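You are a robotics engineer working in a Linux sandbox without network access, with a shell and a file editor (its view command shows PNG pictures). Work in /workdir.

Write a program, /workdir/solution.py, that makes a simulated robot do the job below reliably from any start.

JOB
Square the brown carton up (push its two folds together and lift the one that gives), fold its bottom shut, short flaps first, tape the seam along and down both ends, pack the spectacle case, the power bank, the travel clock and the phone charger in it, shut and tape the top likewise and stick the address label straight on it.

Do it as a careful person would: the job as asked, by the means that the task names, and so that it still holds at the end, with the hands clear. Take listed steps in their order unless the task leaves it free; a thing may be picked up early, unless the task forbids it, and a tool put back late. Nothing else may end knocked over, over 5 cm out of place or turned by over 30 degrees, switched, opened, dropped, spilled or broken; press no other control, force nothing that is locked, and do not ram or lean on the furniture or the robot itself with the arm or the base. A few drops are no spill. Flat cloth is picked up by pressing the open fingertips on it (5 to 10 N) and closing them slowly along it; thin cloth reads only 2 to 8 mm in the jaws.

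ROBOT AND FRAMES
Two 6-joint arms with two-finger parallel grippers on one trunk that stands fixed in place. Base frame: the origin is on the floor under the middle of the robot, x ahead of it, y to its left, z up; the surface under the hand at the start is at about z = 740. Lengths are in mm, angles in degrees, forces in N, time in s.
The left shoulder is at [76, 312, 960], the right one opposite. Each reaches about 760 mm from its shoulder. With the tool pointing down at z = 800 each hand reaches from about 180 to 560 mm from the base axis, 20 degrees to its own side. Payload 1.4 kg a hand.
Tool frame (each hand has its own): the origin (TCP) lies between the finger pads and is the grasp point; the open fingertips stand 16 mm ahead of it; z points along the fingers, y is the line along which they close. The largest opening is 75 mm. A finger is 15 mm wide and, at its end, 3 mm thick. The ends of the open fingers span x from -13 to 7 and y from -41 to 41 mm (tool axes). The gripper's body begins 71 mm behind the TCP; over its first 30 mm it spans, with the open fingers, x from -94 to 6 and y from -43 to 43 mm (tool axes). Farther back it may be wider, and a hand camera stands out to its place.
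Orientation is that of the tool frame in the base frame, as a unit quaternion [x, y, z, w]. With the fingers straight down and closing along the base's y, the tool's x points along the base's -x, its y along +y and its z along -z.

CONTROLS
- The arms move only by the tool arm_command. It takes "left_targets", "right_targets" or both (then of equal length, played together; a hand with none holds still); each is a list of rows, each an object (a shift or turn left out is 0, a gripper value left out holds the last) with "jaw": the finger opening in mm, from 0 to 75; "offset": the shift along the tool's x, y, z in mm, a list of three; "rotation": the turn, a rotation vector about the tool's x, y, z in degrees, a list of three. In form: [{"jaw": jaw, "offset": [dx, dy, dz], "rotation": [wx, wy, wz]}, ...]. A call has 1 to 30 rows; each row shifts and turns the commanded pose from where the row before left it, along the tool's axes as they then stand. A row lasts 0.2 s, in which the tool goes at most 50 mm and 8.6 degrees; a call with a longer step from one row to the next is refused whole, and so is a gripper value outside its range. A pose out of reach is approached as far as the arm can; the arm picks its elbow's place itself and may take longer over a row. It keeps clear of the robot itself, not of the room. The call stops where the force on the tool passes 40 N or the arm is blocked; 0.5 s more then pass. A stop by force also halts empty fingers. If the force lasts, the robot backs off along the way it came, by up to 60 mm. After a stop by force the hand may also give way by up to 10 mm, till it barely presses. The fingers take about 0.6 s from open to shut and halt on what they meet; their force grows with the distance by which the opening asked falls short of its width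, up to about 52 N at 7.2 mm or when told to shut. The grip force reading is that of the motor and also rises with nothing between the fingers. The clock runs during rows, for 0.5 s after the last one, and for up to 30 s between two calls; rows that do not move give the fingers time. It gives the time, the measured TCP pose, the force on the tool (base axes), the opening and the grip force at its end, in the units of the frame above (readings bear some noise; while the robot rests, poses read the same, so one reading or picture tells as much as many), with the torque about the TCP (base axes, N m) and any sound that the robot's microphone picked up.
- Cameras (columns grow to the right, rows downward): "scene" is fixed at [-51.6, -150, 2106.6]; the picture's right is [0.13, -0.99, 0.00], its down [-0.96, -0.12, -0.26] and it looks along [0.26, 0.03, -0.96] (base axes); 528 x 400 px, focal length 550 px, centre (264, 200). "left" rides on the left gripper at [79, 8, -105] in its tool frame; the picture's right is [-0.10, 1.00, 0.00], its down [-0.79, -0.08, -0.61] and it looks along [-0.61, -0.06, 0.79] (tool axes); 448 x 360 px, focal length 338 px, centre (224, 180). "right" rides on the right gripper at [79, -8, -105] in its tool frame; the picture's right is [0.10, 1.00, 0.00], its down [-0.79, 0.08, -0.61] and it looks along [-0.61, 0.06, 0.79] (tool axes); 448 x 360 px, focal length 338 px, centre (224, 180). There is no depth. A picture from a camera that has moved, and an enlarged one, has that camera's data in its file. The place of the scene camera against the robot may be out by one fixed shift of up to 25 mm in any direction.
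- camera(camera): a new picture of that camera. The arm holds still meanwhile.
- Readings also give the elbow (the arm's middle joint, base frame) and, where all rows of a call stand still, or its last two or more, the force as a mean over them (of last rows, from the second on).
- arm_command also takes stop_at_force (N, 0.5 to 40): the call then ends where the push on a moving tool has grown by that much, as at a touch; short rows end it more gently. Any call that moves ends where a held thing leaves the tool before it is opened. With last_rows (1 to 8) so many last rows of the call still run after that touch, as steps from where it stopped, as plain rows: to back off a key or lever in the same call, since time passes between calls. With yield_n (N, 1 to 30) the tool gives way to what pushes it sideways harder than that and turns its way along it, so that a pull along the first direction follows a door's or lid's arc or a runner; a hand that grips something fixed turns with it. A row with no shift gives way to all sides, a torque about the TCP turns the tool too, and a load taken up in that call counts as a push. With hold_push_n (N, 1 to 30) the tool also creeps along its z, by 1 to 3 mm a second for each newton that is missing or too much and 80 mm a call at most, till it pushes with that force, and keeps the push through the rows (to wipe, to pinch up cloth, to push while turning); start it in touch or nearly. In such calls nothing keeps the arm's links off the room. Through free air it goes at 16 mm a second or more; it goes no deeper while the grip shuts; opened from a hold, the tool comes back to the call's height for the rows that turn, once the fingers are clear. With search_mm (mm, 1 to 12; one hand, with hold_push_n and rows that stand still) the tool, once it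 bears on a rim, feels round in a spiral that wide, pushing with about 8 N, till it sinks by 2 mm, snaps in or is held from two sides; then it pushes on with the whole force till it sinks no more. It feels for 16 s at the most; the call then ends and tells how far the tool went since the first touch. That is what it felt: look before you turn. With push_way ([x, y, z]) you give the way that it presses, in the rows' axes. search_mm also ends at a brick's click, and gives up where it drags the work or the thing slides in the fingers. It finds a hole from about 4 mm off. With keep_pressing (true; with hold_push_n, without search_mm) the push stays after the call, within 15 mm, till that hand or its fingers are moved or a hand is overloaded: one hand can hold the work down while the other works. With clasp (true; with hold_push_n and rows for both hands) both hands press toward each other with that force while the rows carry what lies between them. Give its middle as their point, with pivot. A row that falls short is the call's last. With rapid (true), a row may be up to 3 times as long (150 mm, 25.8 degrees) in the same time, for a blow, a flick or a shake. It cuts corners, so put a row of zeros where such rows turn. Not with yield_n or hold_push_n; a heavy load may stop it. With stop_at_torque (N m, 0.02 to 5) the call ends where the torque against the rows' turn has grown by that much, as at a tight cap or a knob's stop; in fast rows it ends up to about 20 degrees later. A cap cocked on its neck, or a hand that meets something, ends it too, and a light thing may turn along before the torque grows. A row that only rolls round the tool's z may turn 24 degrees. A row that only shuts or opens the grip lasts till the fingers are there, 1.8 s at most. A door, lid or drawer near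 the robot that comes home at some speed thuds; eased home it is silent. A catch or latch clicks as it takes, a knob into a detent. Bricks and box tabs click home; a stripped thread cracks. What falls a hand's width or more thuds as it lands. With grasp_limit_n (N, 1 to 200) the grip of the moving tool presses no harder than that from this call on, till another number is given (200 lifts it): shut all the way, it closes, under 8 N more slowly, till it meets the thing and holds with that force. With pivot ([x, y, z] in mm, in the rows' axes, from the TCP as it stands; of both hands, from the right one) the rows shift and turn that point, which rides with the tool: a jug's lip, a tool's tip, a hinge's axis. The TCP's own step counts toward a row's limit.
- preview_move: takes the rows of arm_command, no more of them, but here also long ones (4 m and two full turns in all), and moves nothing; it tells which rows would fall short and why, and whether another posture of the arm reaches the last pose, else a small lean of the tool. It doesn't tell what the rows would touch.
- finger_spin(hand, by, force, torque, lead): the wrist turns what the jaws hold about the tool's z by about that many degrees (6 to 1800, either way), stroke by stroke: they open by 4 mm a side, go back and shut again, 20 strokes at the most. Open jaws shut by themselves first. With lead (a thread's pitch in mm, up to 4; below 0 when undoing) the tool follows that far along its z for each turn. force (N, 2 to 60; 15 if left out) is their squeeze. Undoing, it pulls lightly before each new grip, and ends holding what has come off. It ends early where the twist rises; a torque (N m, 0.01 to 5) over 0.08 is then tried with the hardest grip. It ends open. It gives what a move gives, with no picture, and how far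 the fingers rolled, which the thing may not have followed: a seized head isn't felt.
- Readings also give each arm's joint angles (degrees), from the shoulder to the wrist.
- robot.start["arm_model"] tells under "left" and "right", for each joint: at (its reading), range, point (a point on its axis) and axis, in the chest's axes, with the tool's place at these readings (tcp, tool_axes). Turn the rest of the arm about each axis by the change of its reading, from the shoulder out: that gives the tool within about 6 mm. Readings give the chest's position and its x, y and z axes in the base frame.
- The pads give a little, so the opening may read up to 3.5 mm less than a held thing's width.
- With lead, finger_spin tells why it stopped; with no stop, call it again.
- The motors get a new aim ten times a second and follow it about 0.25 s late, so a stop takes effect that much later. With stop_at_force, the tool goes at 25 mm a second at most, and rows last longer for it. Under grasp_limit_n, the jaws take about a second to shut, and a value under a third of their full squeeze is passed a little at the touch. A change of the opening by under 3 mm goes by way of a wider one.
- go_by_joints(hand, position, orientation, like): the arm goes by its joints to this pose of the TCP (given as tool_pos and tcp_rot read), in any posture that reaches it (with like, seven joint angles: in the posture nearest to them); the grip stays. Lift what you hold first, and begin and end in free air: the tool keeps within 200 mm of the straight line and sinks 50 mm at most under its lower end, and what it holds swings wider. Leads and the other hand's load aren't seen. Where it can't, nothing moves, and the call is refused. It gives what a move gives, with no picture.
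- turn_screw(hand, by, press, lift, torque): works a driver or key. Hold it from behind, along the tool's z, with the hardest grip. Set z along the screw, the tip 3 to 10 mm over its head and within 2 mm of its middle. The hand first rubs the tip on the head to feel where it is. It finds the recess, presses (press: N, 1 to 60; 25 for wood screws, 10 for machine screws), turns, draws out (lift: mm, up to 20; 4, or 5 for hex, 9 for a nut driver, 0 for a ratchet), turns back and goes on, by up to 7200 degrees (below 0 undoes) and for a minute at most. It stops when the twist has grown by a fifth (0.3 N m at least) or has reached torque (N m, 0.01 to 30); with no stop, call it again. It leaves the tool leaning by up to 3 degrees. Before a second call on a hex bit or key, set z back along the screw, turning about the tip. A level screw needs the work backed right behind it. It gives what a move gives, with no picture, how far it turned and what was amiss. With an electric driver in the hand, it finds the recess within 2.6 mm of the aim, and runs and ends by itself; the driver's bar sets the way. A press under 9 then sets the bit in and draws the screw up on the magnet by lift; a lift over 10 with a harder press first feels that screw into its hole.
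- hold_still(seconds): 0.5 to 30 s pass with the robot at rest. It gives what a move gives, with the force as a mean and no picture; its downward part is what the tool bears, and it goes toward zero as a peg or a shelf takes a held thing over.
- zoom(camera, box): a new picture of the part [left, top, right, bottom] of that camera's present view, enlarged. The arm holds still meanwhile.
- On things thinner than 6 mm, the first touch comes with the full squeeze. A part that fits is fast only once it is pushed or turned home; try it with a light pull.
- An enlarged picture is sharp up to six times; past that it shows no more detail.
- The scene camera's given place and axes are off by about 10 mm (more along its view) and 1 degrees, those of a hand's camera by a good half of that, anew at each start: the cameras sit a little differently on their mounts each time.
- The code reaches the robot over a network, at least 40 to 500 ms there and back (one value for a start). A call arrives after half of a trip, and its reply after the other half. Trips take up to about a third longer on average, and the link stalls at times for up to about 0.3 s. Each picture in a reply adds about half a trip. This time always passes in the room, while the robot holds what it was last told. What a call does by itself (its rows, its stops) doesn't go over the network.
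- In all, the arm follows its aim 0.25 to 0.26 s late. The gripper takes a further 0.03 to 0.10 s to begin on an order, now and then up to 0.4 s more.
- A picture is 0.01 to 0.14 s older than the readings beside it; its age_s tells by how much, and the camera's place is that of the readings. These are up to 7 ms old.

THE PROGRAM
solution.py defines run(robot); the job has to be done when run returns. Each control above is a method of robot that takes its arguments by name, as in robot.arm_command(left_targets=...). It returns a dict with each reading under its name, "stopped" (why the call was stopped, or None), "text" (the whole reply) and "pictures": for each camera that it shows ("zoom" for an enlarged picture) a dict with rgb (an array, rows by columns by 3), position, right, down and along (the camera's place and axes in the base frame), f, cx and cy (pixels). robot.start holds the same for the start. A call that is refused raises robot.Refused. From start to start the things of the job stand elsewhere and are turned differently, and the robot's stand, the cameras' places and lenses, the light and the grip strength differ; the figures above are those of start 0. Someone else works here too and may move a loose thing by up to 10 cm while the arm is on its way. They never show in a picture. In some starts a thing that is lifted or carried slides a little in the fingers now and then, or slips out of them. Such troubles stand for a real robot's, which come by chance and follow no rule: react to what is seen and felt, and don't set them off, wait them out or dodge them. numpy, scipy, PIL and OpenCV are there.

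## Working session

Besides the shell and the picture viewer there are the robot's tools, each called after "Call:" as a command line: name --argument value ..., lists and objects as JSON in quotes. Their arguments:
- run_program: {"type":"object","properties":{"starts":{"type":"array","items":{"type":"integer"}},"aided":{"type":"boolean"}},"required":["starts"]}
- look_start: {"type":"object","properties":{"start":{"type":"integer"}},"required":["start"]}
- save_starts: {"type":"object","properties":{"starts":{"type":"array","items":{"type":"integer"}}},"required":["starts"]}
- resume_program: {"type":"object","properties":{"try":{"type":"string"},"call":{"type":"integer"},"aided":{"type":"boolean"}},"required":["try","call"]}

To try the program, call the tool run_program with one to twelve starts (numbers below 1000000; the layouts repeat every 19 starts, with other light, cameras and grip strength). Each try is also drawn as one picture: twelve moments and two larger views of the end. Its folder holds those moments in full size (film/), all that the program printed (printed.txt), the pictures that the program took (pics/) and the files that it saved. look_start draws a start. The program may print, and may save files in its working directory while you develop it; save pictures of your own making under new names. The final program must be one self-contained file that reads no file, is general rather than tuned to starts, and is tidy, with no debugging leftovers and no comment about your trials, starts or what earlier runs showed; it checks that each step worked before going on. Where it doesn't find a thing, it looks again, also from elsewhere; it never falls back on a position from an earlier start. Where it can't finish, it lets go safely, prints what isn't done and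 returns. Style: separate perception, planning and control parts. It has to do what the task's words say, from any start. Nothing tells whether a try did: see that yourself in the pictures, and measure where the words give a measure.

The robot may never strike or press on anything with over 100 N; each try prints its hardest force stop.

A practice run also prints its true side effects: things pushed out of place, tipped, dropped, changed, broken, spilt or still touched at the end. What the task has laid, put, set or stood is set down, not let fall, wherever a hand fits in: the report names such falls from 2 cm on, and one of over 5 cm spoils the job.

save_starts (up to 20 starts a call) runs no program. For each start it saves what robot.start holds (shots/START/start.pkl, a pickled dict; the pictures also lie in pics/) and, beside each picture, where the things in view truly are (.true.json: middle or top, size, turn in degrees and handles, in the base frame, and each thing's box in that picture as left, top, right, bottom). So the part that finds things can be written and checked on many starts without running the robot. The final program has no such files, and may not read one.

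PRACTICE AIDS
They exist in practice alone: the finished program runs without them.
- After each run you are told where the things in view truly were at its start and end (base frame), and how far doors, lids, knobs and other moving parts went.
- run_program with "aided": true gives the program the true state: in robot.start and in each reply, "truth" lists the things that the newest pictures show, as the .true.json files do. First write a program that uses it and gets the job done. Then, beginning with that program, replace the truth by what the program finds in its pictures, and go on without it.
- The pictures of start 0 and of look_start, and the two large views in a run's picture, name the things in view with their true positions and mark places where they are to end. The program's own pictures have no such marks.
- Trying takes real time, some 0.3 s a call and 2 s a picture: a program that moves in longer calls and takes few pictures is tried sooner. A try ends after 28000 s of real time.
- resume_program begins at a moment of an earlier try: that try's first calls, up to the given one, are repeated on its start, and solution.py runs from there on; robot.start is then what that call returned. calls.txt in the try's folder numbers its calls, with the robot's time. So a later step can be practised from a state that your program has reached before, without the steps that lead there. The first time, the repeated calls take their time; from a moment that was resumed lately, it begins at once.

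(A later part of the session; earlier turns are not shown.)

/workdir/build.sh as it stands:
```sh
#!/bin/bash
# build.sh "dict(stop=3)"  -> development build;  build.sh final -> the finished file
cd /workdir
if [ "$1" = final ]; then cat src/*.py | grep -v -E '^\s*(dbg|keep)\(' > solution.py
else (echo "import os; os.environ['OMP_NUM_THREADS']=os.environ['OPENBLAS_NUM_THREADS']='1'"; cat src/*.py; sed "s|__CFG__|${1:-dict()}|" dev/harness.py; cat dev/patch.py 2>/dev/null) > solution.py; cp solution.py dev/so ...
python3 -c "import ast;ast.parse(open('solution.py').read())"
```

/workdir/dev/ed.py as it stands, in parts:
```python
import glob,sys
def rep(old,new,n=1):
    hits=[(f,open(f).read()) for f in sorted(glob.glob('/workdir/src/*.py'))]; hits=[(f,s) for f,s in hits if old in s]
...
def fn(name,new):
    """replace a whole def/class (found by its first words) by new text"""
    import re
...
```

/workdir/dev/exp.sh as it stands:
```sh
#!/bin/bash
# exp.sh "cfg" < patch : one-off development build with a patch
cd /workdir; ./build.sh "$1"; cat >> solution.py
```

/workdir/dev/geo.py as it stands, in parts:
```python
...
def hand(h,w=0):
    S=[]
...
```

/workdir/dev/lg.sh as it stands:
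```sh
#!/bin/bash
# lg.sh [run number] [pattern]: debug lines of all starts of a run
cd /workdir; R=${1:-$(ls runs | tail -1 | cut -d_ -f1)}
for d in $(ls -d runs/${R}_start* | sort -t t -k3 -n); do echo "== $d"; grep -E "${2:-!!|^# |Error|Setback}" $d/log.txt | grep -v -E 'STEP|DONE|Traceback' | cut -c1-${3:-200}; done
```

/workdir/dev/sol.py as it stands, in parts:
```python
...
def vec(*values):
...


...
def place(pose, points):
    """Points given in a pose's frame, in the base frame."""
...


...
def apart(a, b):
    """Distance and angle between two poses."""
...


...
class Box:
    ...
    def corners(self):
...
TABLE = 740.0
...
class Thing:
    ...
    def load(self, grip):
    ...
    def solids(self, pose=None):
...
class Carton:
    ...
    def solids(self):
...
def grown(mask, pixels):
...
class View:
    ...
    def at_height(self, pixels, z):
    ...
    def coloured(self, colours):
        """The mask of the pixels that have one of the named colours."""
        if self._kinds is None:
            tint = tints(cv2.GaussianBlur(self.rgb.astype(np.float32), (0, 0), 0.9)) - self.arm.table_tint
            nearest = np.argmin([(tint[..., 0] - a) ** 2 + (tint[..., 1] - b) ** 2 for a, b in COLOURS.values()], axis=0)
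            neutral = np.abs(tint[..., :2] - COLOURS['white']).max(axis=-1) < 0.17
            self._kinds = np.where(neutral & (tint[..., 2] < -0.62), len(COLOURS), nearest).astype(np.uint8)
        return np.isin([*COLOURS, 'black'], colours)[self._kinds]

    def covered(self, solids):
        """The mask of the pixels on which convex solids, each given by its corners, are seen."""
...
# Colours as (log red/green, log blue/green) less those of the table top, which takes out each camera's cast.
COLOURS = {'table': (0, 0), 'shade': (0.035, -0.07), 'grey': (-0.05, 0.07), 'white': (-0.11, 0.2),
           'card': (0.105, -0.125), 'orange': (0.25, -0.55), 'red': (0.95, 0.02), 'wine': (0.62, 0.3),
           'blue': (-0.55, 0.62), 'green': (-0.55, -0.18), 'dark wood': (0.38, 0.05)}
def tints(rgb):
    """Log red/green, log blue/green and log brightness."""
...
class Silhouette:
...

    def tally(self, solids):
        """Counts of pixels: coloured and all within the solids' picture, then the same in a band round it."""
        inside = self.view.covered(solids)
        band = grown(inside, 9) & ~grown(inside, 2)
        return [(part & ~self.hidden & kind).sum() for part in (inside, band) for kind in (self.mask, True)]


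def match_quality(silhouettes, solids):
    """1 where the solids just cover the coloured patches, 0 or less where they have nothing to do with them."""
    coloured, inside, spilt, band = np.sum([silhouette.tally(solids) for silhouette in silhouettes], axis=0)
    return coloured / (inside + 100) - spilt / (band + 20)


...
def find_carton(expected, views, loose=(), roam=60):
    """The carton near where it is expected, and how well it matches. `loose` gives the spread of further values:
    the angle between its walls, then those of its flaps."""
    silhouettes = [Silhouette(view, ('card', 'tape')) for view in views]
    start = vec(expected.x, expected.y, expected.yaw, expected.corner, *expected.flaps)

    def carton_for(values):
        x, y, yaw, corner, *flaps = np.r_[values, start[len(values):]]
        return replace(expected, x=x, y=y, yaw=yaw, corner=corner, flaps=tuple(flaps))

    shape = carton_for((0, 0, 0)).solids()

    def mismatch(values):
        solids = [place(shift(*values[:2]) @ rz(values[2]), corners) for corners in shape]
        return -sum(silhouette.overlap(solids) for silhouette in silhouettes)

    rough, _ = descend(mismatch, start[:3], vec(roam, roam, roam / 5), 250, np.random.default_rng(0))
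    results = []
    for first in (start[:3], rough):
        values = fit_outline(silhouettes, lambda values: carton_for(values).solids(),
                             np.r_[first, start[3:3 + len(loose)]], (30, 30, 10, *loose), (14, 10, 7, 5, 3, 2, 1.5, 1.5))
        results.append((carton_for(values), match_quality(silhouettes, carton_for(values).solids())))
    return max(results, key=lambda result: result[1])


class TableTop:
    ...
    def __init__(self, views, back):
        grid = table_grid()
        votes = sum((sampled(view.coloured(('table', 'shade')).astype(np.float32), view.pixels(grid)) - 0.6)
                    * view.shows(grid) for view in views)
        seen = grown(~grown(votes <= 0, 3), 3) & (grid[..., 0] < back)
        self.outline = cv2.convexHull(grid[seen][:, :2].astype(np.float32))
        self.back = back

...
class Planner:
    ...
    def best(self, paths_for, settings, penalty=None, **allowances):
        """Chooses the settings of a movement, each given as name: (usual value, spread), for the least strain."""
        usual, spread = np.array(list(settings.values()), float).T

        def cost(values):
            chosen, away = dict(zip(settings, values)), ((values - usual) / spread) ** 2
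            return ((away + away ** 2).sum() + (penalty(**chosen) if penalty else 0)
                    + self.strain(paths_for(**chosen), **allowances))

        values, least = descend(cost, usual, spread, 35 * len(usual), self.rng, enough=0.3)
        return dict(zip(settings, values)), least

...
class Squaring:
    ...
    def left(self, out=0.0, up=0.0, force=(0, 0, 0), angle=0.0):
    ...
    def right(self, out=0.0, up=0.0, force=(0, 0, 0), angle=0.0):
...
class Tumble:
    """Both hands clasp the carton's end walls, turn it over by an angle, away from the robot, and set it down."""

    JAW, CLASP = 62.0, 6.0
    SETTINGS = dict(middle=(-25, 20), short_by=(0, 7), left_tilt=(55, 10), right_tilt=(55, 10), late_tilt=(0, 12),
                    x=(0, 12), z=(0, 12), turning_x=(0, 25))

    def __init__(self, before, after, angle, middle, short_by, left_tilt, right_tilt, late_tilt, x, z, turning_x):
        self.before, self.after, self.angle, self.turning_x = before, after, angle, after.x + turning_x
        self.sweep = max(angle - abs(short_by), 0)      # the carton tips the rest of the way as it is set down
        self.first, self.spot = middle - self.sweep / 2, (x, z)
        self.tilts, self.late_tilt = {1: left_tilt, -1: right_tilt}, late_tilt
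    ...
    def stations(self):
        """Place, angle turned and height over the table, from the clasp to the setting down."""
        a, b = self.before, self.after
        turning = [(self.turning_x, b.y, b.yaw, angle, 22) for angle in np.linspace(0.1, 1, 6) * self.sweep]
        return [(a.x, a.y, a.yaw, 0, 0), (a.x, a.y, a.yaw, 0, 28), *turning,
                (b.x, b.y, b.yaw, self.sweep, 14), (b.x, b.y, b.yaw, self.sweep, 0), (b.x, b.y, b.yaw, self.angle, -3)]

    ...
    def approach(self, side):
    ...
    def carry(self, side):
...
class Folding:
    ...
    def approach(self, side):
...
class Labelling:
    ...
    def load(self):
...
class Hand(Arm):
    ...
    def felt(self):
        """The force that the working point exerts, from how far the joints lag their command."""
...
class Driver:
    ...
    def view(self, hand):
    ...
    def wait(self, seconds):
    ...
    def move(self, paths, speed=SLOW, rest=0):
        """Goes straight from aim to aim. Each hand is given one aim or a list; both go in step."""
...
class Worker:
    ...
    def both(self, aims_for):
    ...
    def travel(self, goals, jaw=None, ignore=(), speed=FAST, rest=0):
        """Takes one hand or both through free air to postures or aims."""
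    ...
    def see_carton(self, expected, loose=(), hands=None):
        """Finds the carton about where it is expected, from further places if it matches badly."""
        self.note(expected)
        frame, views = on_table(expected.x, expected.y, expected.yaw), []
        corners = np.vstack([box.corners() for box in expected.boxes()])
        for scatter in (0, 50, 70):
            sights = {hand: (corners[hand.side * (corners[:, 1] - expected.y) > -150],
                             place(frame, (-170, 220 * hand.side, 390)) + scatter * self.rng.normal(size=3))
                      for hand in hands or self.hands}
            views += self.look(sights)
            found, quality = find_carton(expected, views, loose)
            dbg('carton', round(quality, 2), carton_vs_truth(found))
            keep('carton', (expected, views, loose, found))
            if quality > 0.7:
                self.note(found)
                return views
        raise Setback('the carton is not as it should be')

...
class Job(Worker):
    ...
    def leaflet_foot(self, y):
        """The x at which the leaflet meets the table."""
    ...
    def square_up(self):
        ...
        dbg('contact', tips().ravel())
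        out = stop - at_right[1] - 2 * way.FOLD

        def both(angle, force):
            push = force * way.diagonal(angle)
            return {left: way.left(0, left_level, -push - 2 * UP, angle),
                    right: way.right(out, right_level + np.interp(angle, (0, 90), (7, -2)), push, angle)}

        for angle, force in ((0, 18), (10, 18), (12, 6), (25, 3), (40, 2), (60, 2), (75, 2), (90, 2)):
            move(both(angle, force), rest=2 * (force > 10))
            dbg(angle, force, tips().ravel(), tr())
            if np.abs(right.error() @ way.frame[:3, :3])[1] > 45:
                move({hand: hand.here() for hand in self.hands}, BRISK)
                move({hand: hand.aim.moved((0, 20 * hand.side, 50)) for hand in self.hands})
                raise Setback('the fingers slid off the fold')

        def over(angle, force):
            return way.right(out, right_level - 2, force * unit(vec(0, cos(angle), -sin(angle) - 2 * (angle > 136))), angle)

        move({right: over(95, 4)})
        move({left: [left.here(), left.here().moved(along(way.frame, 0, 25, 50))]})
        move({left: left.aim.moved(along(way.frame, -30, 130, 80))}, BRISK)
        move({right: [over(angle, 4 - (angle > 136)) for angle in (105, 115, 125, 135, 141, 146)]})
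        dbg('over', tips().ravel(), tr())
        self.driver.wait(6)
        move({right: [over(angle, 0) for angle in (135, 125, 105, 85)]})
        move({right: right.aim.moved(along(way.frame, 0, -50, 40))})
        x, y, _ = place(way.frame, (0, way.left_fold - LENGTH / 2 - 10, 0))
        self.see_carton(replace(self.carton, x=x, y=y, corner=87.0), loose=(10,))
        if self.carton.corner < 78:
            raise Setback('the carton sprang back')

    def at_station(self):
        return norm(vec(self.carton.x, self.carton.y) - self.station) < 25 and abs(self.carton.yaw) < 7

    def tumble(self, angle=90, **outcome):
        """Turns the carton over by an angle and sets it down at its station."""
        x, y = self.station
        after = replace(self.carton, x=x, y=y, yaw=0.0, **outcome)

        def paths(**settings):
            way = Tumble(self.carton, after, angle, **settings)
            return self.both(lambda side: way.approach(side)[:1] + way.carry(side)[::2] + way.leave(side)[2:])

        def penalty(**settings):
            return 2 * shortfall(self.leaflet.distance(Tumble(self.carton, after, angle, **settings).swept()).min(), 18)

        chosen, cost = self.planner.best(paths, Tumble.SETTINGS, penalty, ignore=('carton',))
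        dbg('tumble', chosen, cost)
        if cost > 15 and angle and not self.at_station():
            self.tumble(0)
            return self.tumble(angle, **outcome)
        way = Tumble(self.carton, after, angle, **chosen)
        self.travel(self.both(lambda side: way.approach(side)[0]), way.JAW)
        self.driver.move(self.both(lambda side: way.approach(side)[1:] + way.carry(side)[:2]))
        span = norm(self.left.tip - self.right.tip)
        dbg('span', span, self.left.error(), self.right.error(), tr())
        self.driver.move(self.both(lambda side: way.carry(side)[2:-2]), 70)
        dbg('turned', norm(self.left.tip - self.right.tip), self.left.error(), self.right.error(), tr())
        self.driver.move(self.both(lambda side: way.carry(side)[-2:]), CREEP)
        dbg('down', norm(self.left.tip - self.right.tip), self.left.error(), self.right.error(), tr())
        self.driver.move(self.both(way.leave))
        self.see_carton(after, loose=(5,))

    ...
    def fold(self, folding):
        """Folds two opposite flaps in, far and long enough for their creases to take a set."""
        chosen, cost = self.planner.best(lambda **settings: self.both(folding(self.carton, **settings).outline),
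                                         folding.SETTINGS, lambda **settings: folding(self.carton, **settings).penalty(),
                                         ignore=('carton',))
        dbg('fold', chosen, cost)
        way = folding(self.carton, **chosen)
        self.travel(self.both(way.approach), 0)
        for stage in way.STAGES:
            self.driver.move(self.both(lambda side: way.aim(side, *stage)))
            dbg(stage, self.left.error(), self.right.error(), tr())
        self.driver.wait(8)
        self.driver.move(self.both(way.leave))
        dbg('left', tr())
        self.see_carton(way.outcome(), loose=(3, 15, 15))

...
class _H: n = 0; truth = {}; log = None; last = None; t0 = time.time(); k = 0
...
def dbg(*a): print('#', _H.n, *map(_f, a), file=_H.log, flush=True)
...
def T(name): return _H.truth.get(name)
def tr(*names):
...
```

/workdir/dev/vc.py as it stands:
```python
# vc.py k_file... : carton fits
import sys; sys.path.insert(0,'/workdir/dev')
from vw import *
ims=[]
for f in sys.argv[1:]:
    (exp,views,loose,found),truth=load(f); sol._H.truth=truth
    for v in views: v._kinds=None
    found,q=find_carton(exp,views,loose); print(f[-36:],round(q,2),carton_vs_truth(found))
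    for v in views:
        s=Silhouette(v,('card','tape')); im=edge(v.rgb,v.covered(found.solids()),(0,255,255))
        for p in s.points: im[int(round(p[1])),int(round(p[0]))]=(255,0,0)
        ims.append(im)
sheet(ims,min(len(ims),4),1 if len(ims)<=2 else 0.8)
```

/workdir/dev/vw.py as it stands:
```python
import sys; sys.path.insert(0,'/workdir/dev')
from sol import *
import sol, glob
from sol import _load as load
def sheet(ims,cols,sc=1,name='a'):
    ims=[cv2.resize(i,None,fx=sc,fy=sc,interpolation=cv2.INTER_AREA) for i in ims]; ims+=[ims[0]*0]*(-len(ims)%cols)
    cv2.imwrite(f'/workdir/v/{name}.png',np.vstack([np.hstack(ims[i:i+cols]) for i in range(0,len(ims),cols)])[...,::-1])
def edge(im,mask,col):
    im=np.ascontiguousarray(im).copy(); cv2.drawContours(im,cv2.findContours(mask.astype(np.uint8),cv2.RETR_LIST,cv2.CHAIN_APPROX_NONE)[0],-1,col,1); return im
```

```bash
cd /workdir && dev/lg.sh 063 '!!|^# ' 170 | tail -62
```

```text
== runs/063_start9
# 73 gun shift {tilt=1.5 x=6.6 y=-43.9 turned=13.6} 0.9  pen0.0
# 75 spot tape gun 0.9 382,-542/4 err 4.2,1.1/-1.0
# 79 grasp [ 1.6 -0.  -0.9]
# 91 carton 0.9 342,-219/-0.4 c2.0 f[0 0 0 0] err [ 2.7  0.7 -0.3] | bw:178 carton 340,-145,742 y-90 t0
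# 91 squaring {x=-3.4 left_tilt=35.2 left_late_tilt=51.3 left_lean=-7.7 right_tilt=32.9 right_lean=-11.4} 1.3 
# 94 levels [  -4.4  201.     1.8   -1.7 -200.7    3.1]
# 100 contact [  -4.6  201.3    1.5    4.1 -170.2   10.9]
# 101 0 18 [  -5.7  203.1    1.6    5.2 -172.1   13.8] bw:177 carton 340,-129,742 y-90 t0 lw:3
# 102 10 18 [  -6.   203.6    1.1    3.2 -168.7   37. ] bw:168 carton 339,-129,742 y-90 t0 lw:12
# 103 12 6 [  -4.2  202.9    1.7    1.3 -167.6   41. ] bw:170 carton 340,-129,745 y-90 t1 lw:10
# 104 25 3 [  -3.7  203.2    1.7    4.4 -163.5   68.4] bw:171 carton 340,-128,754 y-90 t6 lw:9
# 105 40 2 [  -2.3  205.7    1.7   10.8 -153.3  100.2] bw:172 carton 343,-125,764 y-89 t11 lw:8
# 106 60 2 [  -3.1  207.3    2.2    1.8 -102.7  129.8] bw:126 carton 340,-125,742 y-90 t0 lw:54
# 107 75 2 [ -3.1 207.3   2.2   2.1 -64.5 149.3] bw:108 carton 340,-125,742 y-90 t0 lw:72
# 108 90 2 [ -3.1 207.3   2.1   1.8 -18.7 157.9] bw:90 carton 340,-125,743 y-90 t0 lw:90
# 112 over [-31.9 362.9 131.6  18.3 113.4 113.4] bw:45 carton 359,-105,742 y-88 t0 lw:135
# 118 carton 0.8 354,-128/0.7 c83.9 f[0 0 0 0] err [ 3.7  2.7 -0.3] | bw:96 carton 350,-123,742 y-90 t0 lw:84 rw:84
# 119 tumble {middle=-15.5 short_by=-9.2 left_tilt=61.3 right_tilt=43.6 late_tilt=-9.7 x=17.2 z=10.4 turning_x=14.1} 23.4 r7J4=85 pen0.2
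# 119 tumble {middle=-26.9 short_by=-0.1 left_tilt=54.6 right_tilt=55.7 late_tilt=-1.6 x=-0.4 z=-0.1 turning_x=3.5} 6.3  pen6.2
# 122 span 235.9 [-4.1  5.4 -7.7] [-0.4  0.5 -1.4] bw:92 carton 348,-127,767 y-90 t1 lw:88 rw:88
# 123 turned 235.4 [-8.   3.2 -7.2] [-4.4 -1.3 -0.8] bw:92 carton 384,-111,756 y-90 t2 lw:88 rw:88
# 124 down 234.9 [-10.4   1.8  -2.7] [-7.2 -2.2  3. ] bw:93 carton 385,-110,745 y-90 t2 ftf:11 lw:87 rw:87
# 128 carton 0.8 381,-113/-0.2 c86.7 f[0 0 0 0] err [ 4.1  0.6 -0.3] | bw:93 carton 377,-109,742 y-90 t0 ftf:11? lw:87 rw:87
# 128 tumble {middle=-17.8 short_by=-7.1 left_tilt=55.0 right_tilt=49.3 late_tilt=-6.7 x=10.4 z=2.4 turning_x=10.3} 6.5 r7J4=84 pen0.2
# 131 span 235.2 [ 0.9  3.7 -2.4] [-0.2 -0.7 -0.9] bw:91 carton 378,-113,769 y-90 t1 lw:89 rw:89
# 132 turned 236.9 [ 1.5  4.1 -1.9] [ 0.  -2.  -0.3] bw:93 carton 305,-109,873 y-89 t83 lw:87 rw:87
# 133 down 231.1 [-10.   -0.4   5.1] [-1.9 -0.4 -0.4] btf:5 bw:103 carton 328,-113,867 y-78 t86 lw:77 rw:77
# 138 carton 0.6 407,-114/12.6 c77.5 f[0 0 0 0] err [ 2.6 -1.9  0. ] | btf:5? bw:103 carton 328,-113,866 y-78 t90 lw:77 rw:77
# 141 carton 0.6 407,-114/12.3 c77.6 f[0 0 0 0] err [ 2.3 -1.2  0. ] | btf:5? bw:103 carton 328,-113,866 y-78 t90 lw:77 rw:77
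# 145 carton 0.7 408,-114/12.4 c77.3 f[0 0 0 0] err [ 3.1 -0.5  0. ] | btf:5? bw:103? carton 328,-113,866 y-78 t90 lw:77 rw:77
```

```bash
cd /workdir && grep -E '^1(29|3[0-5]) ' runs/063_start9/log.txt | cut -c1-150; tail -22 runs/063_start9/calls.txt | head -12 | cut -c1-150; ls runs/063_start9/film; ls runs/063_start9/pics | tail -30 | tr '\n' ' '; python3 dev/vc.py runs/063_start9/k_0138_carton.pkl runs/063_start9/k_0128_carton.pkl
```

```text
129 arm r[378,-286,852] w62 bw:93 carton 377,-109,742 y-90 t0 lw:87? rw:87 
130 arm l[385,56,848] w62 bw:93 carton 377,-109,742 y-90 t0 lw:87 rw:87 
131 arm l[388,12,845] w62 r[380,-242,847] w62 bw:91 carton 378,-113,769 y-90 t1 lw:89 rw:89 
132 arm l[390,16,890] w62 r[379,-239,881] w62 bw:93 carton 305,-109,873 y-89 t83 lw:87 rw:87 
133 arm l[394,12,871] w62 r[393,-238,855] w62 btf:5 bw:103 carton 328,-113,867 y-78 t86 lw:77 rw:77 
134 arm l[404,61,889] w62 r[392,-285,878] w62 btf:5? bw:103 carton 328,-113,866 y-78 t90 lw:77 rw:77 
135 arm l[295,51,1066] w75 btf:5? bw:103 carton 328,-113,866 y-78 t90 lw:77? rw:77 
124 231.2 s arm_command
125 233.9 s arm_command
126 238.3 s arm_command
127 238.5 s camera
128 238.7 s camera
129 244.7 s arm_command
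130 249.8 s arm_command
131 253.8 s arm_command
132 258.5 s arm_command
133 261.0 s arm_command
134 263.8 s arm_command
135 266.8 s arm_command
00_122s.png
01_129s.png
02_146s.png
03_155s.png
04_163s.png
05_182s.png
06_193s.png
07_219s.png
08_231s.png
09_245s.png
10_273s.png
11_283s.png
096_right.json 096_right.png 114_left.json 114_left.png 115_right.json 115_right.png 147_left.json 147_left.png 148_right.json 148_right.png 159_left.json 159_left.png 160_right.json 160_right.png 171_left.json 171_left.png 172_right.json 172_right.png 175_left.json 175_left.png 176_right.json 176_right.png 179_left.json 179_left.png 180_right.json 180_right.png runs/063_start9/k_0138_carton.pkl 0.62 407,-114/12.6 c77.5 f[0 0 0 0] err [ 2.6 -1.9  0. ] | btf:5 bw:103 carton 328,-113,866 y-78 t90 lw:77 rw:77
runs/063_start9/k_0128_carton.pkl 0.85 381,-113/-0.2 c86.7 f[0 0 0 0] err [ 4.1  0.6 -0.3] | bw:93 carton 377,-109,742 y-90 t0 ftf:11 lw:87 rw:87
```

View /workdir/v/a.png

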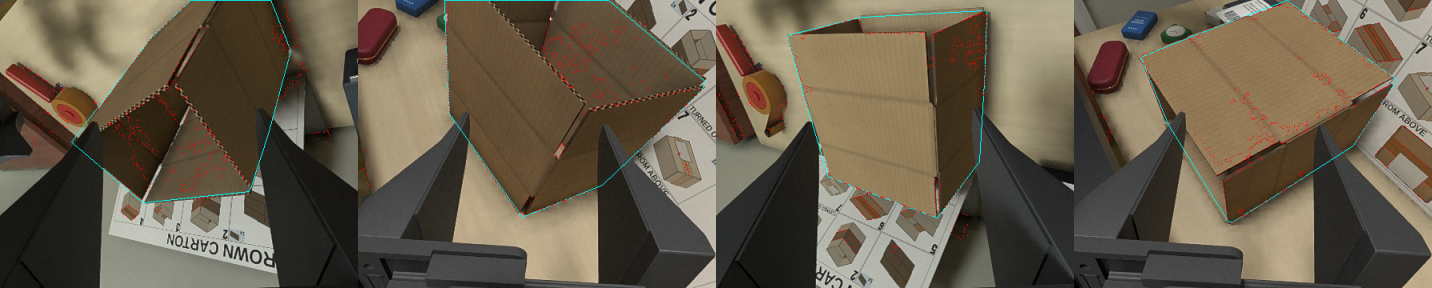

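```bash
cd /workdir && cat > dev/tint.py <<'EOF'
import sys; sys.path.insert(0,'/workdir/dev')
from vw import *
ims=[]
for f in sys.argv[1:]:
    (exp,views,loose,found),truth=load(f)
    for v in views[:2]:
        t=tints(cv2.GaussianBlur(v.rgb.astype(np.float32),(0,0),0.9))-v.arm.table_tint
        c=v.covered(found.solids()); ins=~grown(~c,4)&~v.hidden; P=v.at_height(np.indices((448,360)).T,TABLE)
        out=grown(c,45)&~grown(c,4)&~v.hidden&(P[...,0]<490)&(P[...,0]>200)
        im=np.zeros((200,300,3),np.float32)
        for ch,m in ((0,ins),(1,out)):
            h=np.histogram2d(-t[m][:,2],t[m][:,0]-t[m][:,1],(200,300),((-.6,2.4),(-.15,.6)))[0]; im[...,ch]=np.log1p(h)*70
        im[40::67,:,2]=150; im[:,60::40,2]=150; im[:,0]=255; im[0]=255
        ims.append(im.clip(0,255).astype(np.uint8))
sheet(ims,4)
EOF
python3 dev/tint.py runs/063_start9/k_0{091,118,128,138}_carton.pkl runs/058_start0/k_*carton.pkl $(ls runs/056_start*/k_*carton.pkl 2>/dev/null | head -1)
```

```text
(no output)
```

View /workdir/v/a.png

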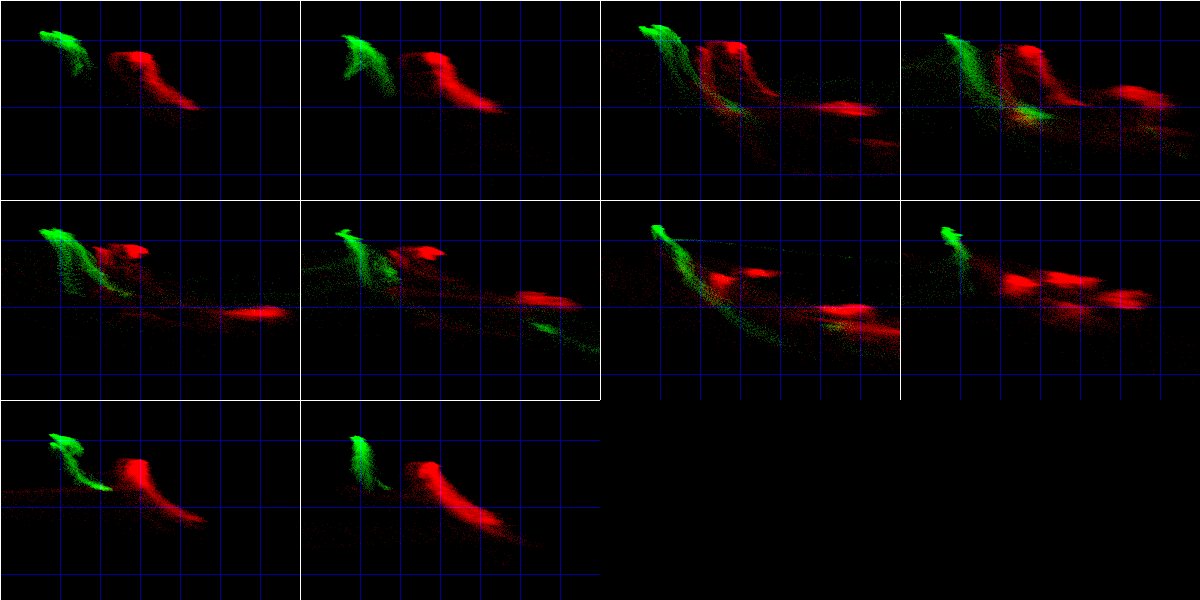

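```bash
cd /workdir && cat > /tmp/e.py <<'EOF'
import sys; sys.path.insert(0,'/workdir/dev')
from ed import *
rep("""            neutral = np.abs(tint[..., :2] - COLOURS['white']).max(axis=-1) < 0.17
""","""            warmer_than_table = tint[..., 0] - tint[..., 1] > 0.08 - 0.12 * np.minimum(tint[..., 2], 0)
            nearest = np.where(nearest < 2, warmer_than_table, nearest)     # shadows warm the table's colour too
            neutral = np.abs(tint[..., :2] - COLOURS['white']).max(axis=-1) < 0.17
""")
rep("""COLOURS = {'table': (0, 0), 'shade': (0.035, -0.07), 'grey': (-0.05, 0.07), 'white': (-0.11, 0.2),
           'card': (0.105, -0.125), 'orange'""","""COLOURS = {'table': (0, 0), 'card': (0.105, -0.125), 'grey': (-0.05, 0.07), 'white': (-0.11, 0.2),
           'orange'""")
rep("view.coloured(('table', 'shade'))","view.coloured(('table',))")
rep("('card', 'tape')","('card', 'orange')")
rep("""def match_quality(silhouettes, solids):
""","""def outline_quality(silhouettes, solids):
    \"\"\"The share of the solids' outline in view along which the silhouettes have an edge.\"\"\"
    supported, length = np.sum([silhouette.support(solids) for silhouette in silhouettes], axis=0)
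    return supported / (length + 30)


def match_quality(silhouettes, solids):
""")
rep("""    def tally(self, solids):
""","""    def support(self, solids):
        \"\"\"Counts of the pixels on the solids' outline: those near an edge of the silhouette, and all in view.\"\"\"
        inside = self.view.covered(solids)
        outline = inside & grown(~inside, 1) & ~grown(self.hidden, 6)
        return (outline & grown(self.mask, 4) & grown(~self.mask, 4)).sum(), outline.sum()

    def tally(self, solids):
""")
rep("match_quality(silhouettes, carton_for(values).solids())","outline_quality(silhouettes, carton_for(values).solids())")
rep("JAW, CLASP = 62.0, 6.0","JAW, CLASP = 62.0, 11.0")
rep("((0, 18), (10, 18), (12, 6), (25, 3), (40, 2), (60, 2), (75, 2), (90, 2))","((0, 18), (10, 18), (18, 14), (28, 9), (40, 5), (60, 2), (75, 2), (90, 2))")
rep("rest=2 * (force > 10)","rest=2 * (force > 15)")
rep("self.driver.wait(6)","self.driver.wait(16)")
rep("""place(frame, (-170, 220 * hand.side, 390)) + scatter""","""place(frame, (-150, 230 * hand.side, 380 + 0.45 * np.ptp(corners[:, 2])))
                             + scatter""")
rep("35 * len(usual), self.rng","8 * len(usual) ** 2 + 30, self.rng")
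EOF
python3 /tmp/e.py; ./build.sh "dict(stop=9)"; sed -i "s/'tape'/'orange'/" dev/vc.py; python3 dev/vc.py runs/061_start9/k_0114_carton.pkl runs/063_start9/k_0{091,118,128,138}_carton.pkl runs/058_start0/k_*carton.pkl | cut -c1-110
```

```text
runs/061_start9/k_0114_carton.pkl 0.23 399,-115/-0.4 c82.8 f[0 0 0 0] err [-1.  6.  8.] | bw:91 carton 324,-11
runs/063_start9/k_0091_carton.pkl 0.93 341,-219/-0.1 c2.0 f[0 0 0 0] err [ 1.6  0.9 -0.3] | bw:178 carton 340,
runs/063_start9/k_0118_carton.pkl 0.84 354,-128/0.5 c83.8 f[0 0 0 0] err [ 4.1  3.4 -0.3] | bw:96 carton 350,-
runs/063_start9/k_0128_carton.pkl 0.88 381,-112/-0.1 c87.0 f[0 0 0 0] err [ 4.1  0.5 -0.3] | bw:93 carton 377,
runs/063_start9/k_0138_carton.pkl 0.75 407,-114/12.6 c77.6 f[0 0 0 0] err [ 2.6 -1.8  0. ] | btf:5 bw:103 cart
runs/058_start0/k_0092_carton.pkl 0.78 278,-190/5.8 c2.0 f[0 0 0 0] err [ 0.6 -2.7 -0.3] | bw:178 carton 270,-
```

```bash
cd /workdir && cat > /tmp/e.py <<'EOF'
import sys; sys.path.insert(0,'/workdir/dev')
from ed import *
rep("if quality > 0.7:","if quality > 0.55:")
fn('at_station','''
    def stationed(self, carton):
        """The carton as it would be at its station, drawn back from there if it would touch the leaflet."""
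        x, y = self.station
        placed = replace(carton, x=x, y=y, yaw=0.0, corner=90.0)
        return replace(placed, x=x + min(self.leaflet_foot(y) - 18 - np.vstack(placed.solids())[:, 0].max(), 0))

    def at_station(self):
        distance, angle = apart(self.carton.pose, self.stationed(self.carton).pose)
        return distance < 25 and angle < 7

    def set_straight(self):
        """Clasps the carton and sets it down again till it stands square at its station."""
        for _ in range(3):
            if not self.at_station() or abs(self.carton.corner - 90) > 4:
                self.tumble(0)
''')
rep("""        x, y = self.station
        after = replace(self.carton, x=x, y=y, yaw=0.0, **outcome)
""","""        after = self.stationed(replace(self.carton, **outcome))
""")
rep("""to take a set.\"\"\"
""","""to take a set.\"\"\"
        self.set_straight()
""")
rep("(b.x, b.y, b.yaw, self.angle, -3)","(b.x, b.y, b.yaw, self.angle, -1)")
EOF
python3 /tmp/e.py; ./build.sh "dict(stop=9)"
```

```text
(no output)
```

Call:
resume_program --try "063_start9" --call 88 --aided true

```text
start 9: the program ran to its end; ended at 269 s after 50 calls; force stops 0; side effects: none; picture: runs/064_start9/film.png
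truly, at the start (base frame, mm): spectacle case middle [219.0, 194.0, 757.0], turned 149.0 degrees; brown carton inside top [295.0, -145.0, 818.0], turned -90.0 degrees; power bank middle [363.0, 45.0, 751.0], turned 102.0 degrees; travel clock middle [380.0, 220.0, 753.0], turned 115.0 degrees; phone charger middle [497.0, 243.0, 754.0], turned 21.0 degrees; address label middle [510.0, 120.0, 815.0], turned -90.0 degrees; brown carton left bottom flap middle [255.0, -110.0, 748.0], turned to 0.0 degrees (shut 90.0, open 0.0); brown carton left wall middle [340.0, -110.0, 748.0], turned to 2.0 degrees (shut 90.0, open 0.0); brown carton front bottom flap middle [251.0, -145.0, 742.0], turned to 0.0 degrees (shut 90.0, open 0.0); brown carton left top flap middle [425.0, -110.0, 748.0], turned to 0.0 degrees (shut 90.0, open 0.0); brown carton back wall middle [340.0, -295.0, 751.0], turned to 178.0 degrees (shut 90.0, open 0.0); brown carton back bottom flap middle [251.0, -295.0, 751.0], turned to 0.0 degrees (shut 90.0, open 0.0); brown carton front top flap middle [429.0, -145.0, 742.0], turned to 0.0 degrees (shut 90.0, open 0.0); brown carton back top flap middle [429.0, -295.0, 751.0], turned to 0.0 degrees (shut 90.0, open 0.0); carton leaflet middle [569.0, -210.0, 883.0], turned -90.0 degrees; label feeder middle [536.0, 120.0, 777.0], turned -90.0 degrees
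truly, at the end (base frame, mm): spectacle case middle [219.0, 194.0, 757.0], turned 149.0 degrees; power bank middle [327.0, 312.0, 751.0], turned 134.0 degrees; travel clock middle [380.0, 220.0, 753.0], turned 115.0 degrees; phone charger middle [497.0, 243.0, 754.0], turned 21.0 degrees; address label middle [510.0, 120.0, 815.0], turned -90.0 degrees; brown carton back bottom flap middle [281.0, -198.0, 898.0], turned to -0.3 degrees (shut 90.0, open 0.0); brown carton back wall middle [346.0, -137.0, 896.0], turned to 102.4 degrees (shut 90.0, open 0.0); brown carton right bottom flap middle [388.0, -277.0, 817.0], turned to -65.1 degrees (shut 90.0, open 0.0); brown carton back top flap middle [410.0, -77.0, 893.0], turned to 1.5 degrees (shut 90.0, open 0.0); brown carton right wall middle [411.0, -209.0, 822.0], turned to 77.6 degrees (shut 90.0, open 0.0); brown carton left bottom flap middle [196.0, -105.0, 821.0], turned to 1.1 degrees (shut 90.0, open 0.0); brown carton left top flap middle [320.0, 11.0, 817.0], turned to 1.4 degrees (shut 90.0, open 0.0); brown carton left wall middle [258.0, -47.0, 819.0], turned to 77.6 degrees (shut 90.0, open 0.0); brown carton right top flap middle [473.0, -152.0, 820.0], turned to -1.2 degrees (shut 90.0, open 0.0); brown carton front bottom flap middle [259.0, -180.0, 748.0], turned to 1.0 degrees (shut 90.0, open 0.0); carton leaflet middle [577.0, -211.0, 883.0], turned -90.0 degrees
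truly, parts that move: brown carton left bottom flap turns from 90 (shut) to 0 (open) degrees: 0 at the start, 0 to 1.5 on the way, 1.1 at the end; brown carton left wall turns from 90 (shut) to 0 (open) degrees: 2 at the start, 2 to 135 on the way, 77.6 at the end; brown carton front bottom flap turns from 90 (shut) to 0 (open) degrees: 0 at the start, 0 to 1 on the way, 1 at the end; brown carton left top flap turns from 90 (shut) to 0 (open) degrees: 0 at the start, -5.3 to 1.4 on the way, 1.4 at the end; brown carton back wall turns from 90 (shut) to 0 (open) degrees: 178 at the start, 45 to 178 on the way, 102.4 at the end; brown carton back bottom flap turns from 90 (shut) to 0 (open) degrees: 0 at the start, -0.3 to 0 on the way, -0.3 at the end; brown carton front top flap turns from 90 (shut) to 0 (open) degrees: 0 at the start, 0 to 8.8 on the way, 1.3 at the end; brown carton back top flap turns from 90 (shut) to 0 (open) degrees: 0 at the start, -0.3 to 3.9 on the way, 1.5 at the end
5@122 FAIL 5 standing it up 138 Setback('the carton is not as it should be')
real 98 cpu 8
```

```bash
cd /workdir && dev/lg.sh 064 '!!|^# ' 170 | tail -62
```

```text
== runs/064_start9
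# 91 carton 0.8 341,-219/0.3 c2.0 f[0 0 0 0] err [ 0.2  0.8 -0.3] | bw:178 carton 340,-145,742 y-90 t0
# 91 squaring {x=-5.6 left_tilt=35.3 left_late_tilt=51.5 left_lean=-5.4 right_tilt=33.4 right_lean=-11.1} 1.2 
# 94 levels [  -3.4  201.6    1.3   -1.3 -202.5    3. ]
# 103 contact [  -4.2  201.4    1.     5.8 -171.    11.5]
# 104 0 18 [  -4.6  203.3    1.3    4.  -171.6   14.3] bw:177 carton 340,-129,742 y-90 t0 lw:3 rw:3
# 105 10 18 [  -4.5  203.     1.3    2.  -169.    38.9] bw:168 carton 339,-129,742 y-91 t0 lw:12 rw:12
# 106 18 14 [  -4.   202.7    1.4    1.4 -162.7   57.4] bw:160 carton 339,-129,742 y-91 t0 lw:20 rw:20
# 107 28 9 [  -3.1  202.6    1.7   -0.6 -152.6   78.3] bw:151 carton 339,-129,742 y-91 t0 lw:29 rw:29
# 108 40 5 [  -1.6  204.1    1.8   -1.  -135.3  102.5] bw:140 carton 339,-128,742 y-91 t0 lw:40 rw:40
# 109 60 2 [ -1.2 204.5   2.1   1.6 -98.3 134.2] bw:122 carton 339,-127,742 y-91 t0 lw:58 rw:58
# 110 75 2 [ -0.9 204.7   1.8   3.  -62.8 150.9] bw:107 carton 339,-128,742 y-91 t0 lw:73 rw:73
# 111 90 2 [ -0.9 204.7   1.8   3.1 -20.8 157.7] bw:90 carton 339,-128,743 y-91 t0 lw:90 rw:90
# 115 over [-30.5 360.8 130.5  16.6 111.7 113.5] bw:45 carton 355,-105,742 y-88 t0 lw:135 rw:135
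# 121 carton 0.8 351,-131/0.1 c83.7 f[0 0 0 0] err [ 4.2  1.  -0.3] | bw:96 carton 347,-124,742 y-90 t0 lw:84 rw:84
# 122 tumble {middle=-14.3 short_by=-10.9 left_tilt=50.3 right_tilt=48.0 late_tilt=-10.6 x=13.8 z=5.8 turning_x=-7.3} 18.2 r7J4=86 pen0.0
# 125 span 236.9 [-1.   4.6 -2.8] [ 1.3 -1.4  2.1] bw:92 carton 348,-131,771 y-89 t1 lw:88 rw:88
# 126 turned 167.5 [-11.  -32.9  34.7] [-1.7 31.8 53.3] bw:145 carton 346,-104,890 y-47 t69 ftf:9 ltf:-5 lw:35 rbf:-60 rtf:-7 rw:35
# 127 down 159.5 [-12.6 -41.7  32.2] [-4.4 29.9 26.9] btf:4 bw:149 carton 338,-110,886 y-46 t64 ftf:4 lw:31 rbf:-129 rw:31
# 131 carton 0.2 335,-132/-2.7 c91.1 f[0 0 0 0] err [-64.9 -10.9 121. ] | bw:102 carton 323,-119,745 y-47 t2 lw:78 rbf:-65 rw:78
# 135 carton 0.2 333,-132/-2.0 c94.0 f[0 0 0 0] err [-66.4 -15.1 121. ] | bw:102 carton 323,-119,745 y-47 t2 lw:78 rbf:-65 rw:78
# 138 carton 0.3 334,-130/-2.7 c93.7 f[0 0 0 0] err [-65.4 -12.  121. ] | bw:102 carton 323,-119,745 y-47 t2? lw:78 rbf:-65 rw:78
```

```bash
cd /workdir && dev/exp.sh "dict(stop=5)" <<'EOF'

def patch(job):
    d = job.driver; Tumble.CLASP = 5.0
    after = job.stationed(replace(job.carton, lying=False))
    way = Tumble(job.carton, after, 90, middle=-14.3, short_by=-10.9, left_tilt=50.3, right_tilt=48.0, late_tilt=-10.6, x=13.8, z=5.8, turning_x=-7.3)
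    def rep(tag):
        o = []
        for h in job.hands:
            w = T(h.name + ' wall'); o.append(vec(*w['centre']) - h.tip); o.append('?' * (w['n'] < _H.n)); o.append(h.felt())
        dbg(tag, _H.last['clock'], *o, tr())
    job.travel(job.both(lambda s: way.approach(s)[0]), way.JAW)
    d.move(job.both(lambda s: way.approach(s)[1:] + way.carry(s)[:1])); rep('clasp')
    for k in range(1, 8):
        d.move(job.both(lambda s: way.carry(s)[k]), 100); rep('a%.0f' % way.stations()[k][3])
        if k in (1, 4, 7): d.wait(4); d.move({h: h.aim for h in job.hands}); rep('wait')
        if norm(job.left.tip - job.right.tip) < 220: break
EOF
```

```text
(no output)
```

Call:
resume_program --try "064_start9" --call 122 --aided true

```text
start 9: the program ran to its end; ended at 261 s after 16 calls; force stops 0; side effects: lost carton right is still touched; lost carton left is still touched; lost carton right bottom is still touched; lost carton left bottom is still touched; picture: runs/065_start9/film.png
truly, at the start (base frame, mm): spectacle case middle [219.0, 194.0, 757.0], turned 149.0 degrees; brown carton inside top [295.0, -145.0, 818.0], turned -90.0 degrees; power bank middle [363.0, 45.0, 751.0], turned 102.0 degrees; travel clock middle [380.0, 220.0, 753.0], turned 115.0 degrees; phone charger middle [497.0, 243.0, 754.0], turned 21.0 degrees; address label middle [510.0, 120.0, 815.0], turned -90.0 degrees; brown carton left bottom flap middle [255.0, -110.0, 748.0], turned to 0.0 degrees (shut 90.0, open 0.0); brown carton left wall middle [340.0, -110.0, 748.0], turned to 2.0 degrees (shut 90.0, open 0.0); brown carton front bottom flap middle [251.0, -145.0, 742.0], turned to 0.0 degrees (shut 90.0, open 0.0); brown carton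 left top flap middle [425.0, -110.0, 748.0], turned to 0.0 degrees (shut 90.0, open 0.0); brown carton back wall middle [340.0, -295.0, 751.0], turned to 178.0 degrees (shut 90.0, open 0.0); brown carton back bottom flap middle [251.0, -295.0, 751.0], turned to 0.0 degrees (shut 90.0, open 0.0); brown carton front top flap middle [429.0, -145.0, 742.0], turned to 0.0 degrees (shut 90.0, open 0.0); brown carton back top flap middle [429.0, -295.0, 751.0], turned to 0.0 degrees (shut 90.0, open 0.0); carton leaflet middle [569.0, -210.0, 883.0], turned -90.0 degrees; label feeder middle [536.0, 120.0, 777.0], turned -90.0 degrees
truly, at the end (base frame, mm): brown carton middle [317.0, -108.0, 895.0], turned -69.0 degrees; spectacle case middle [219.0, 194.0, 757.0], turned 149.0 degrees; brown carton inside top [379.0, -82.0, 953.0], turned -69.0 degrees; power bank middle [327.0, 312.0, 751.0], turned 134.0 degrees; travel clock middle [380.0, 220.0, 753.0], turned 115.0 degrees; phone charger middle [497.0, 243.0, 754.0], turned 21.0 degrees; address label middle [510.0, 120.0, 815.0], turned -90.0 degrees; brown carton left wall middle [352.0, -16.0, 905.0], turned to 58.7 degrees (shut 90.0, open 0.0); brown carton right wall middle [431.0, -224.0, 911.0], turned to 58.7 degrees (shut 90.0, open 0.0); brown carton left top flap middle [367.0, -13.0, 822.0], turned to 1.2 degrees (shut 90.0, open 0.0); brown carton left bottom flap middle [336.0, -21.0, 989.0], turned to 2.6 degrees (shut 90.0, open 0.0); brown carton right bottom flap middle [416.0, -227.0, 995.0], turned to 0.8 degrees (shut 90.0, open 0.0); brown carton right top flap middle [446.0, -221.0, 828.0], turned to -0.0 degrees (shut 90.0, open 0.0); brown carton back wall middle [466.0, -132.0, 921.0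], turned to 121.3 degrees (shut 90.0, open 0.0); brown carton front top flap middle [334.0, -104.0, 808.0], turned to 1.3 degrees (shut 90.0, open 0.0); brown carton front bottom flap middle [301.0, -111.0, 982.0], turned to 0.1 degrees (shut 90.0, open 0.0)
truly, parts that move: brown carton left bottom flap turns from 90 (shut) to 0 (open) degrees: 0 at the start, 0 to 3.2 on the way, 2.6 at the end; brown carton left wall turns from 90 (shut) to 0 (open) degrees: 2 at the start, 2 to 135 on the way, 58.7 at the end; brown carton front bottom flap turns from 90 (shut) to 0 (open) degrees: 0 at the start, 0 to 0.1 on the way, 0.1 at the end; brown carton left top flap turns from 90 (shut) to 0 (open) degrees: 0 at the start, 0 to 2.7 on the way, 1.2 at the end; brown carton back wall turns from 90 (shut) to 0 (open) degrees: 178 at the start, 45 to 178 on the way, 121.3 at the end; brown carton back bottom flap turns from 90 (shut) to 0 (open) degrees: 0 at the start, 0 to 0 on the way, 0 at the end; brown carton front top flap turns from 90 (shut) to 0 (open) degrees: 0 at the start, 0 to 1.6 on the way, 1.3 at the end; brown carton back top flap turns from 90 (shut) to 0 (open) degrees: 0 at the start, -0.3 to 3.8 on the way, 3.8 at the end
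real 82 cpu 1
```

```bash
cd /workdir && dev/lg.sh 065 '!!|^# ' 200 | tail -22
```

```text
== runs/065_start9
# 125 clasp 235.5 [-16.6  -8.5  -2.3]  [ 3.  -8.  -2.2] [-15.8   4.   -4.7]  [ 1.1  6.9 -0.4] bw:92 carton 347,-124,742 y-90 t0? lw:88 rw:88
# 126 a0 236.8 [-17.   -8.8  -2.8]  [ 1.9 -7.  -1. ] [-16.4   3.5  -4.8]  [ 1.3  6.4 -0.1] bw:92 carton 347,-124,742 y-90 t0? lw:88 rw:88
# 128 wait 242.4 [-17.2  -8.9  -3.3]  [ 2.5 -7.6 -1.4] [-16.4   3.5  -4.8]  [ 1.3  6.4 -0.1] bw:92 carton 347,-124,742 y-90 t0? lw:88 rw:88
# 129 a8 243.7 [-16.5  -9.3  -2.5]  [ 2.8 -8.3 -2.9] [-13.4   4.3  -6.2]  [ 0.1  6.9 -0.6] bw:92 carton 347,-124,742 y-90 t0? lw:88 rw:88
# 130 a22 244.8 [-17.7 -10.5   2.1]  [-0.2 -5.4 -0. ] [-13.9   5.4 -24.3]  [ 1.   7.2 -0.6] bw:88 carton 347,-124,742 y-90 t0? lw:92 rw:92
# 131 a36 246.1 [-15.3 -10.7   6.8]  [-1.9 -3.2  2.6] [-17.4   5.2 -21.5]  [ 0.3  8.  -1. ] bw:87 carton 347,-124,742 y-90 t0? lbf:3 lw:93 rw:93
# 133 wait 251.7 [-16.2 -10.8   6.2]  [-1.6 -3.7  1.9] [-17.5   5.  -21.5]  [ 0.3  7.6 -0.7] bw:87 carton 347,-124,742 y-90 t0? lbf:3 lw:93 rw:93
# 134 a51 252.9 [-13.3 -10.4  10.2]  [-0.6 -4.6  1.5] [-11.8   5.5 -14. ]  [ 0.   6.8 -0. ] bw:90 carton 347,-124,742 y-90 t0? lbf:3 lw:90 rw:90
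# 135 a65 254.1 [-10.9 -10.6  12.2]  [ 0.1 -4.4  1.4] [32.4  3.8 -6.9]  [-0.   5.   0.9] bw:106 carton 347,-124,742 y-90 t0? lw:74 rw:74
# 136 a79 255.2 [-12.5 -11.6  11.8]  [ 1.  -1.7  0.7] [61.6 -3.  18.6]  [ 0.1  4.4 -1.1] btf:4 bw:121 carton 347,-124,742 y-90 t0? lbf:3 lw:59 rw:59
# 138 wait 260.8 [-11.9 -11.4  11.4]  [ 1.  -1.8  0.6] [61.2 -3.5 18.5]  [ 0.2  4.1 -0.9] btf:4 bw:121 carton 347,-124,742 y-90 t0? lbf:3 lw:59 rw:59
```

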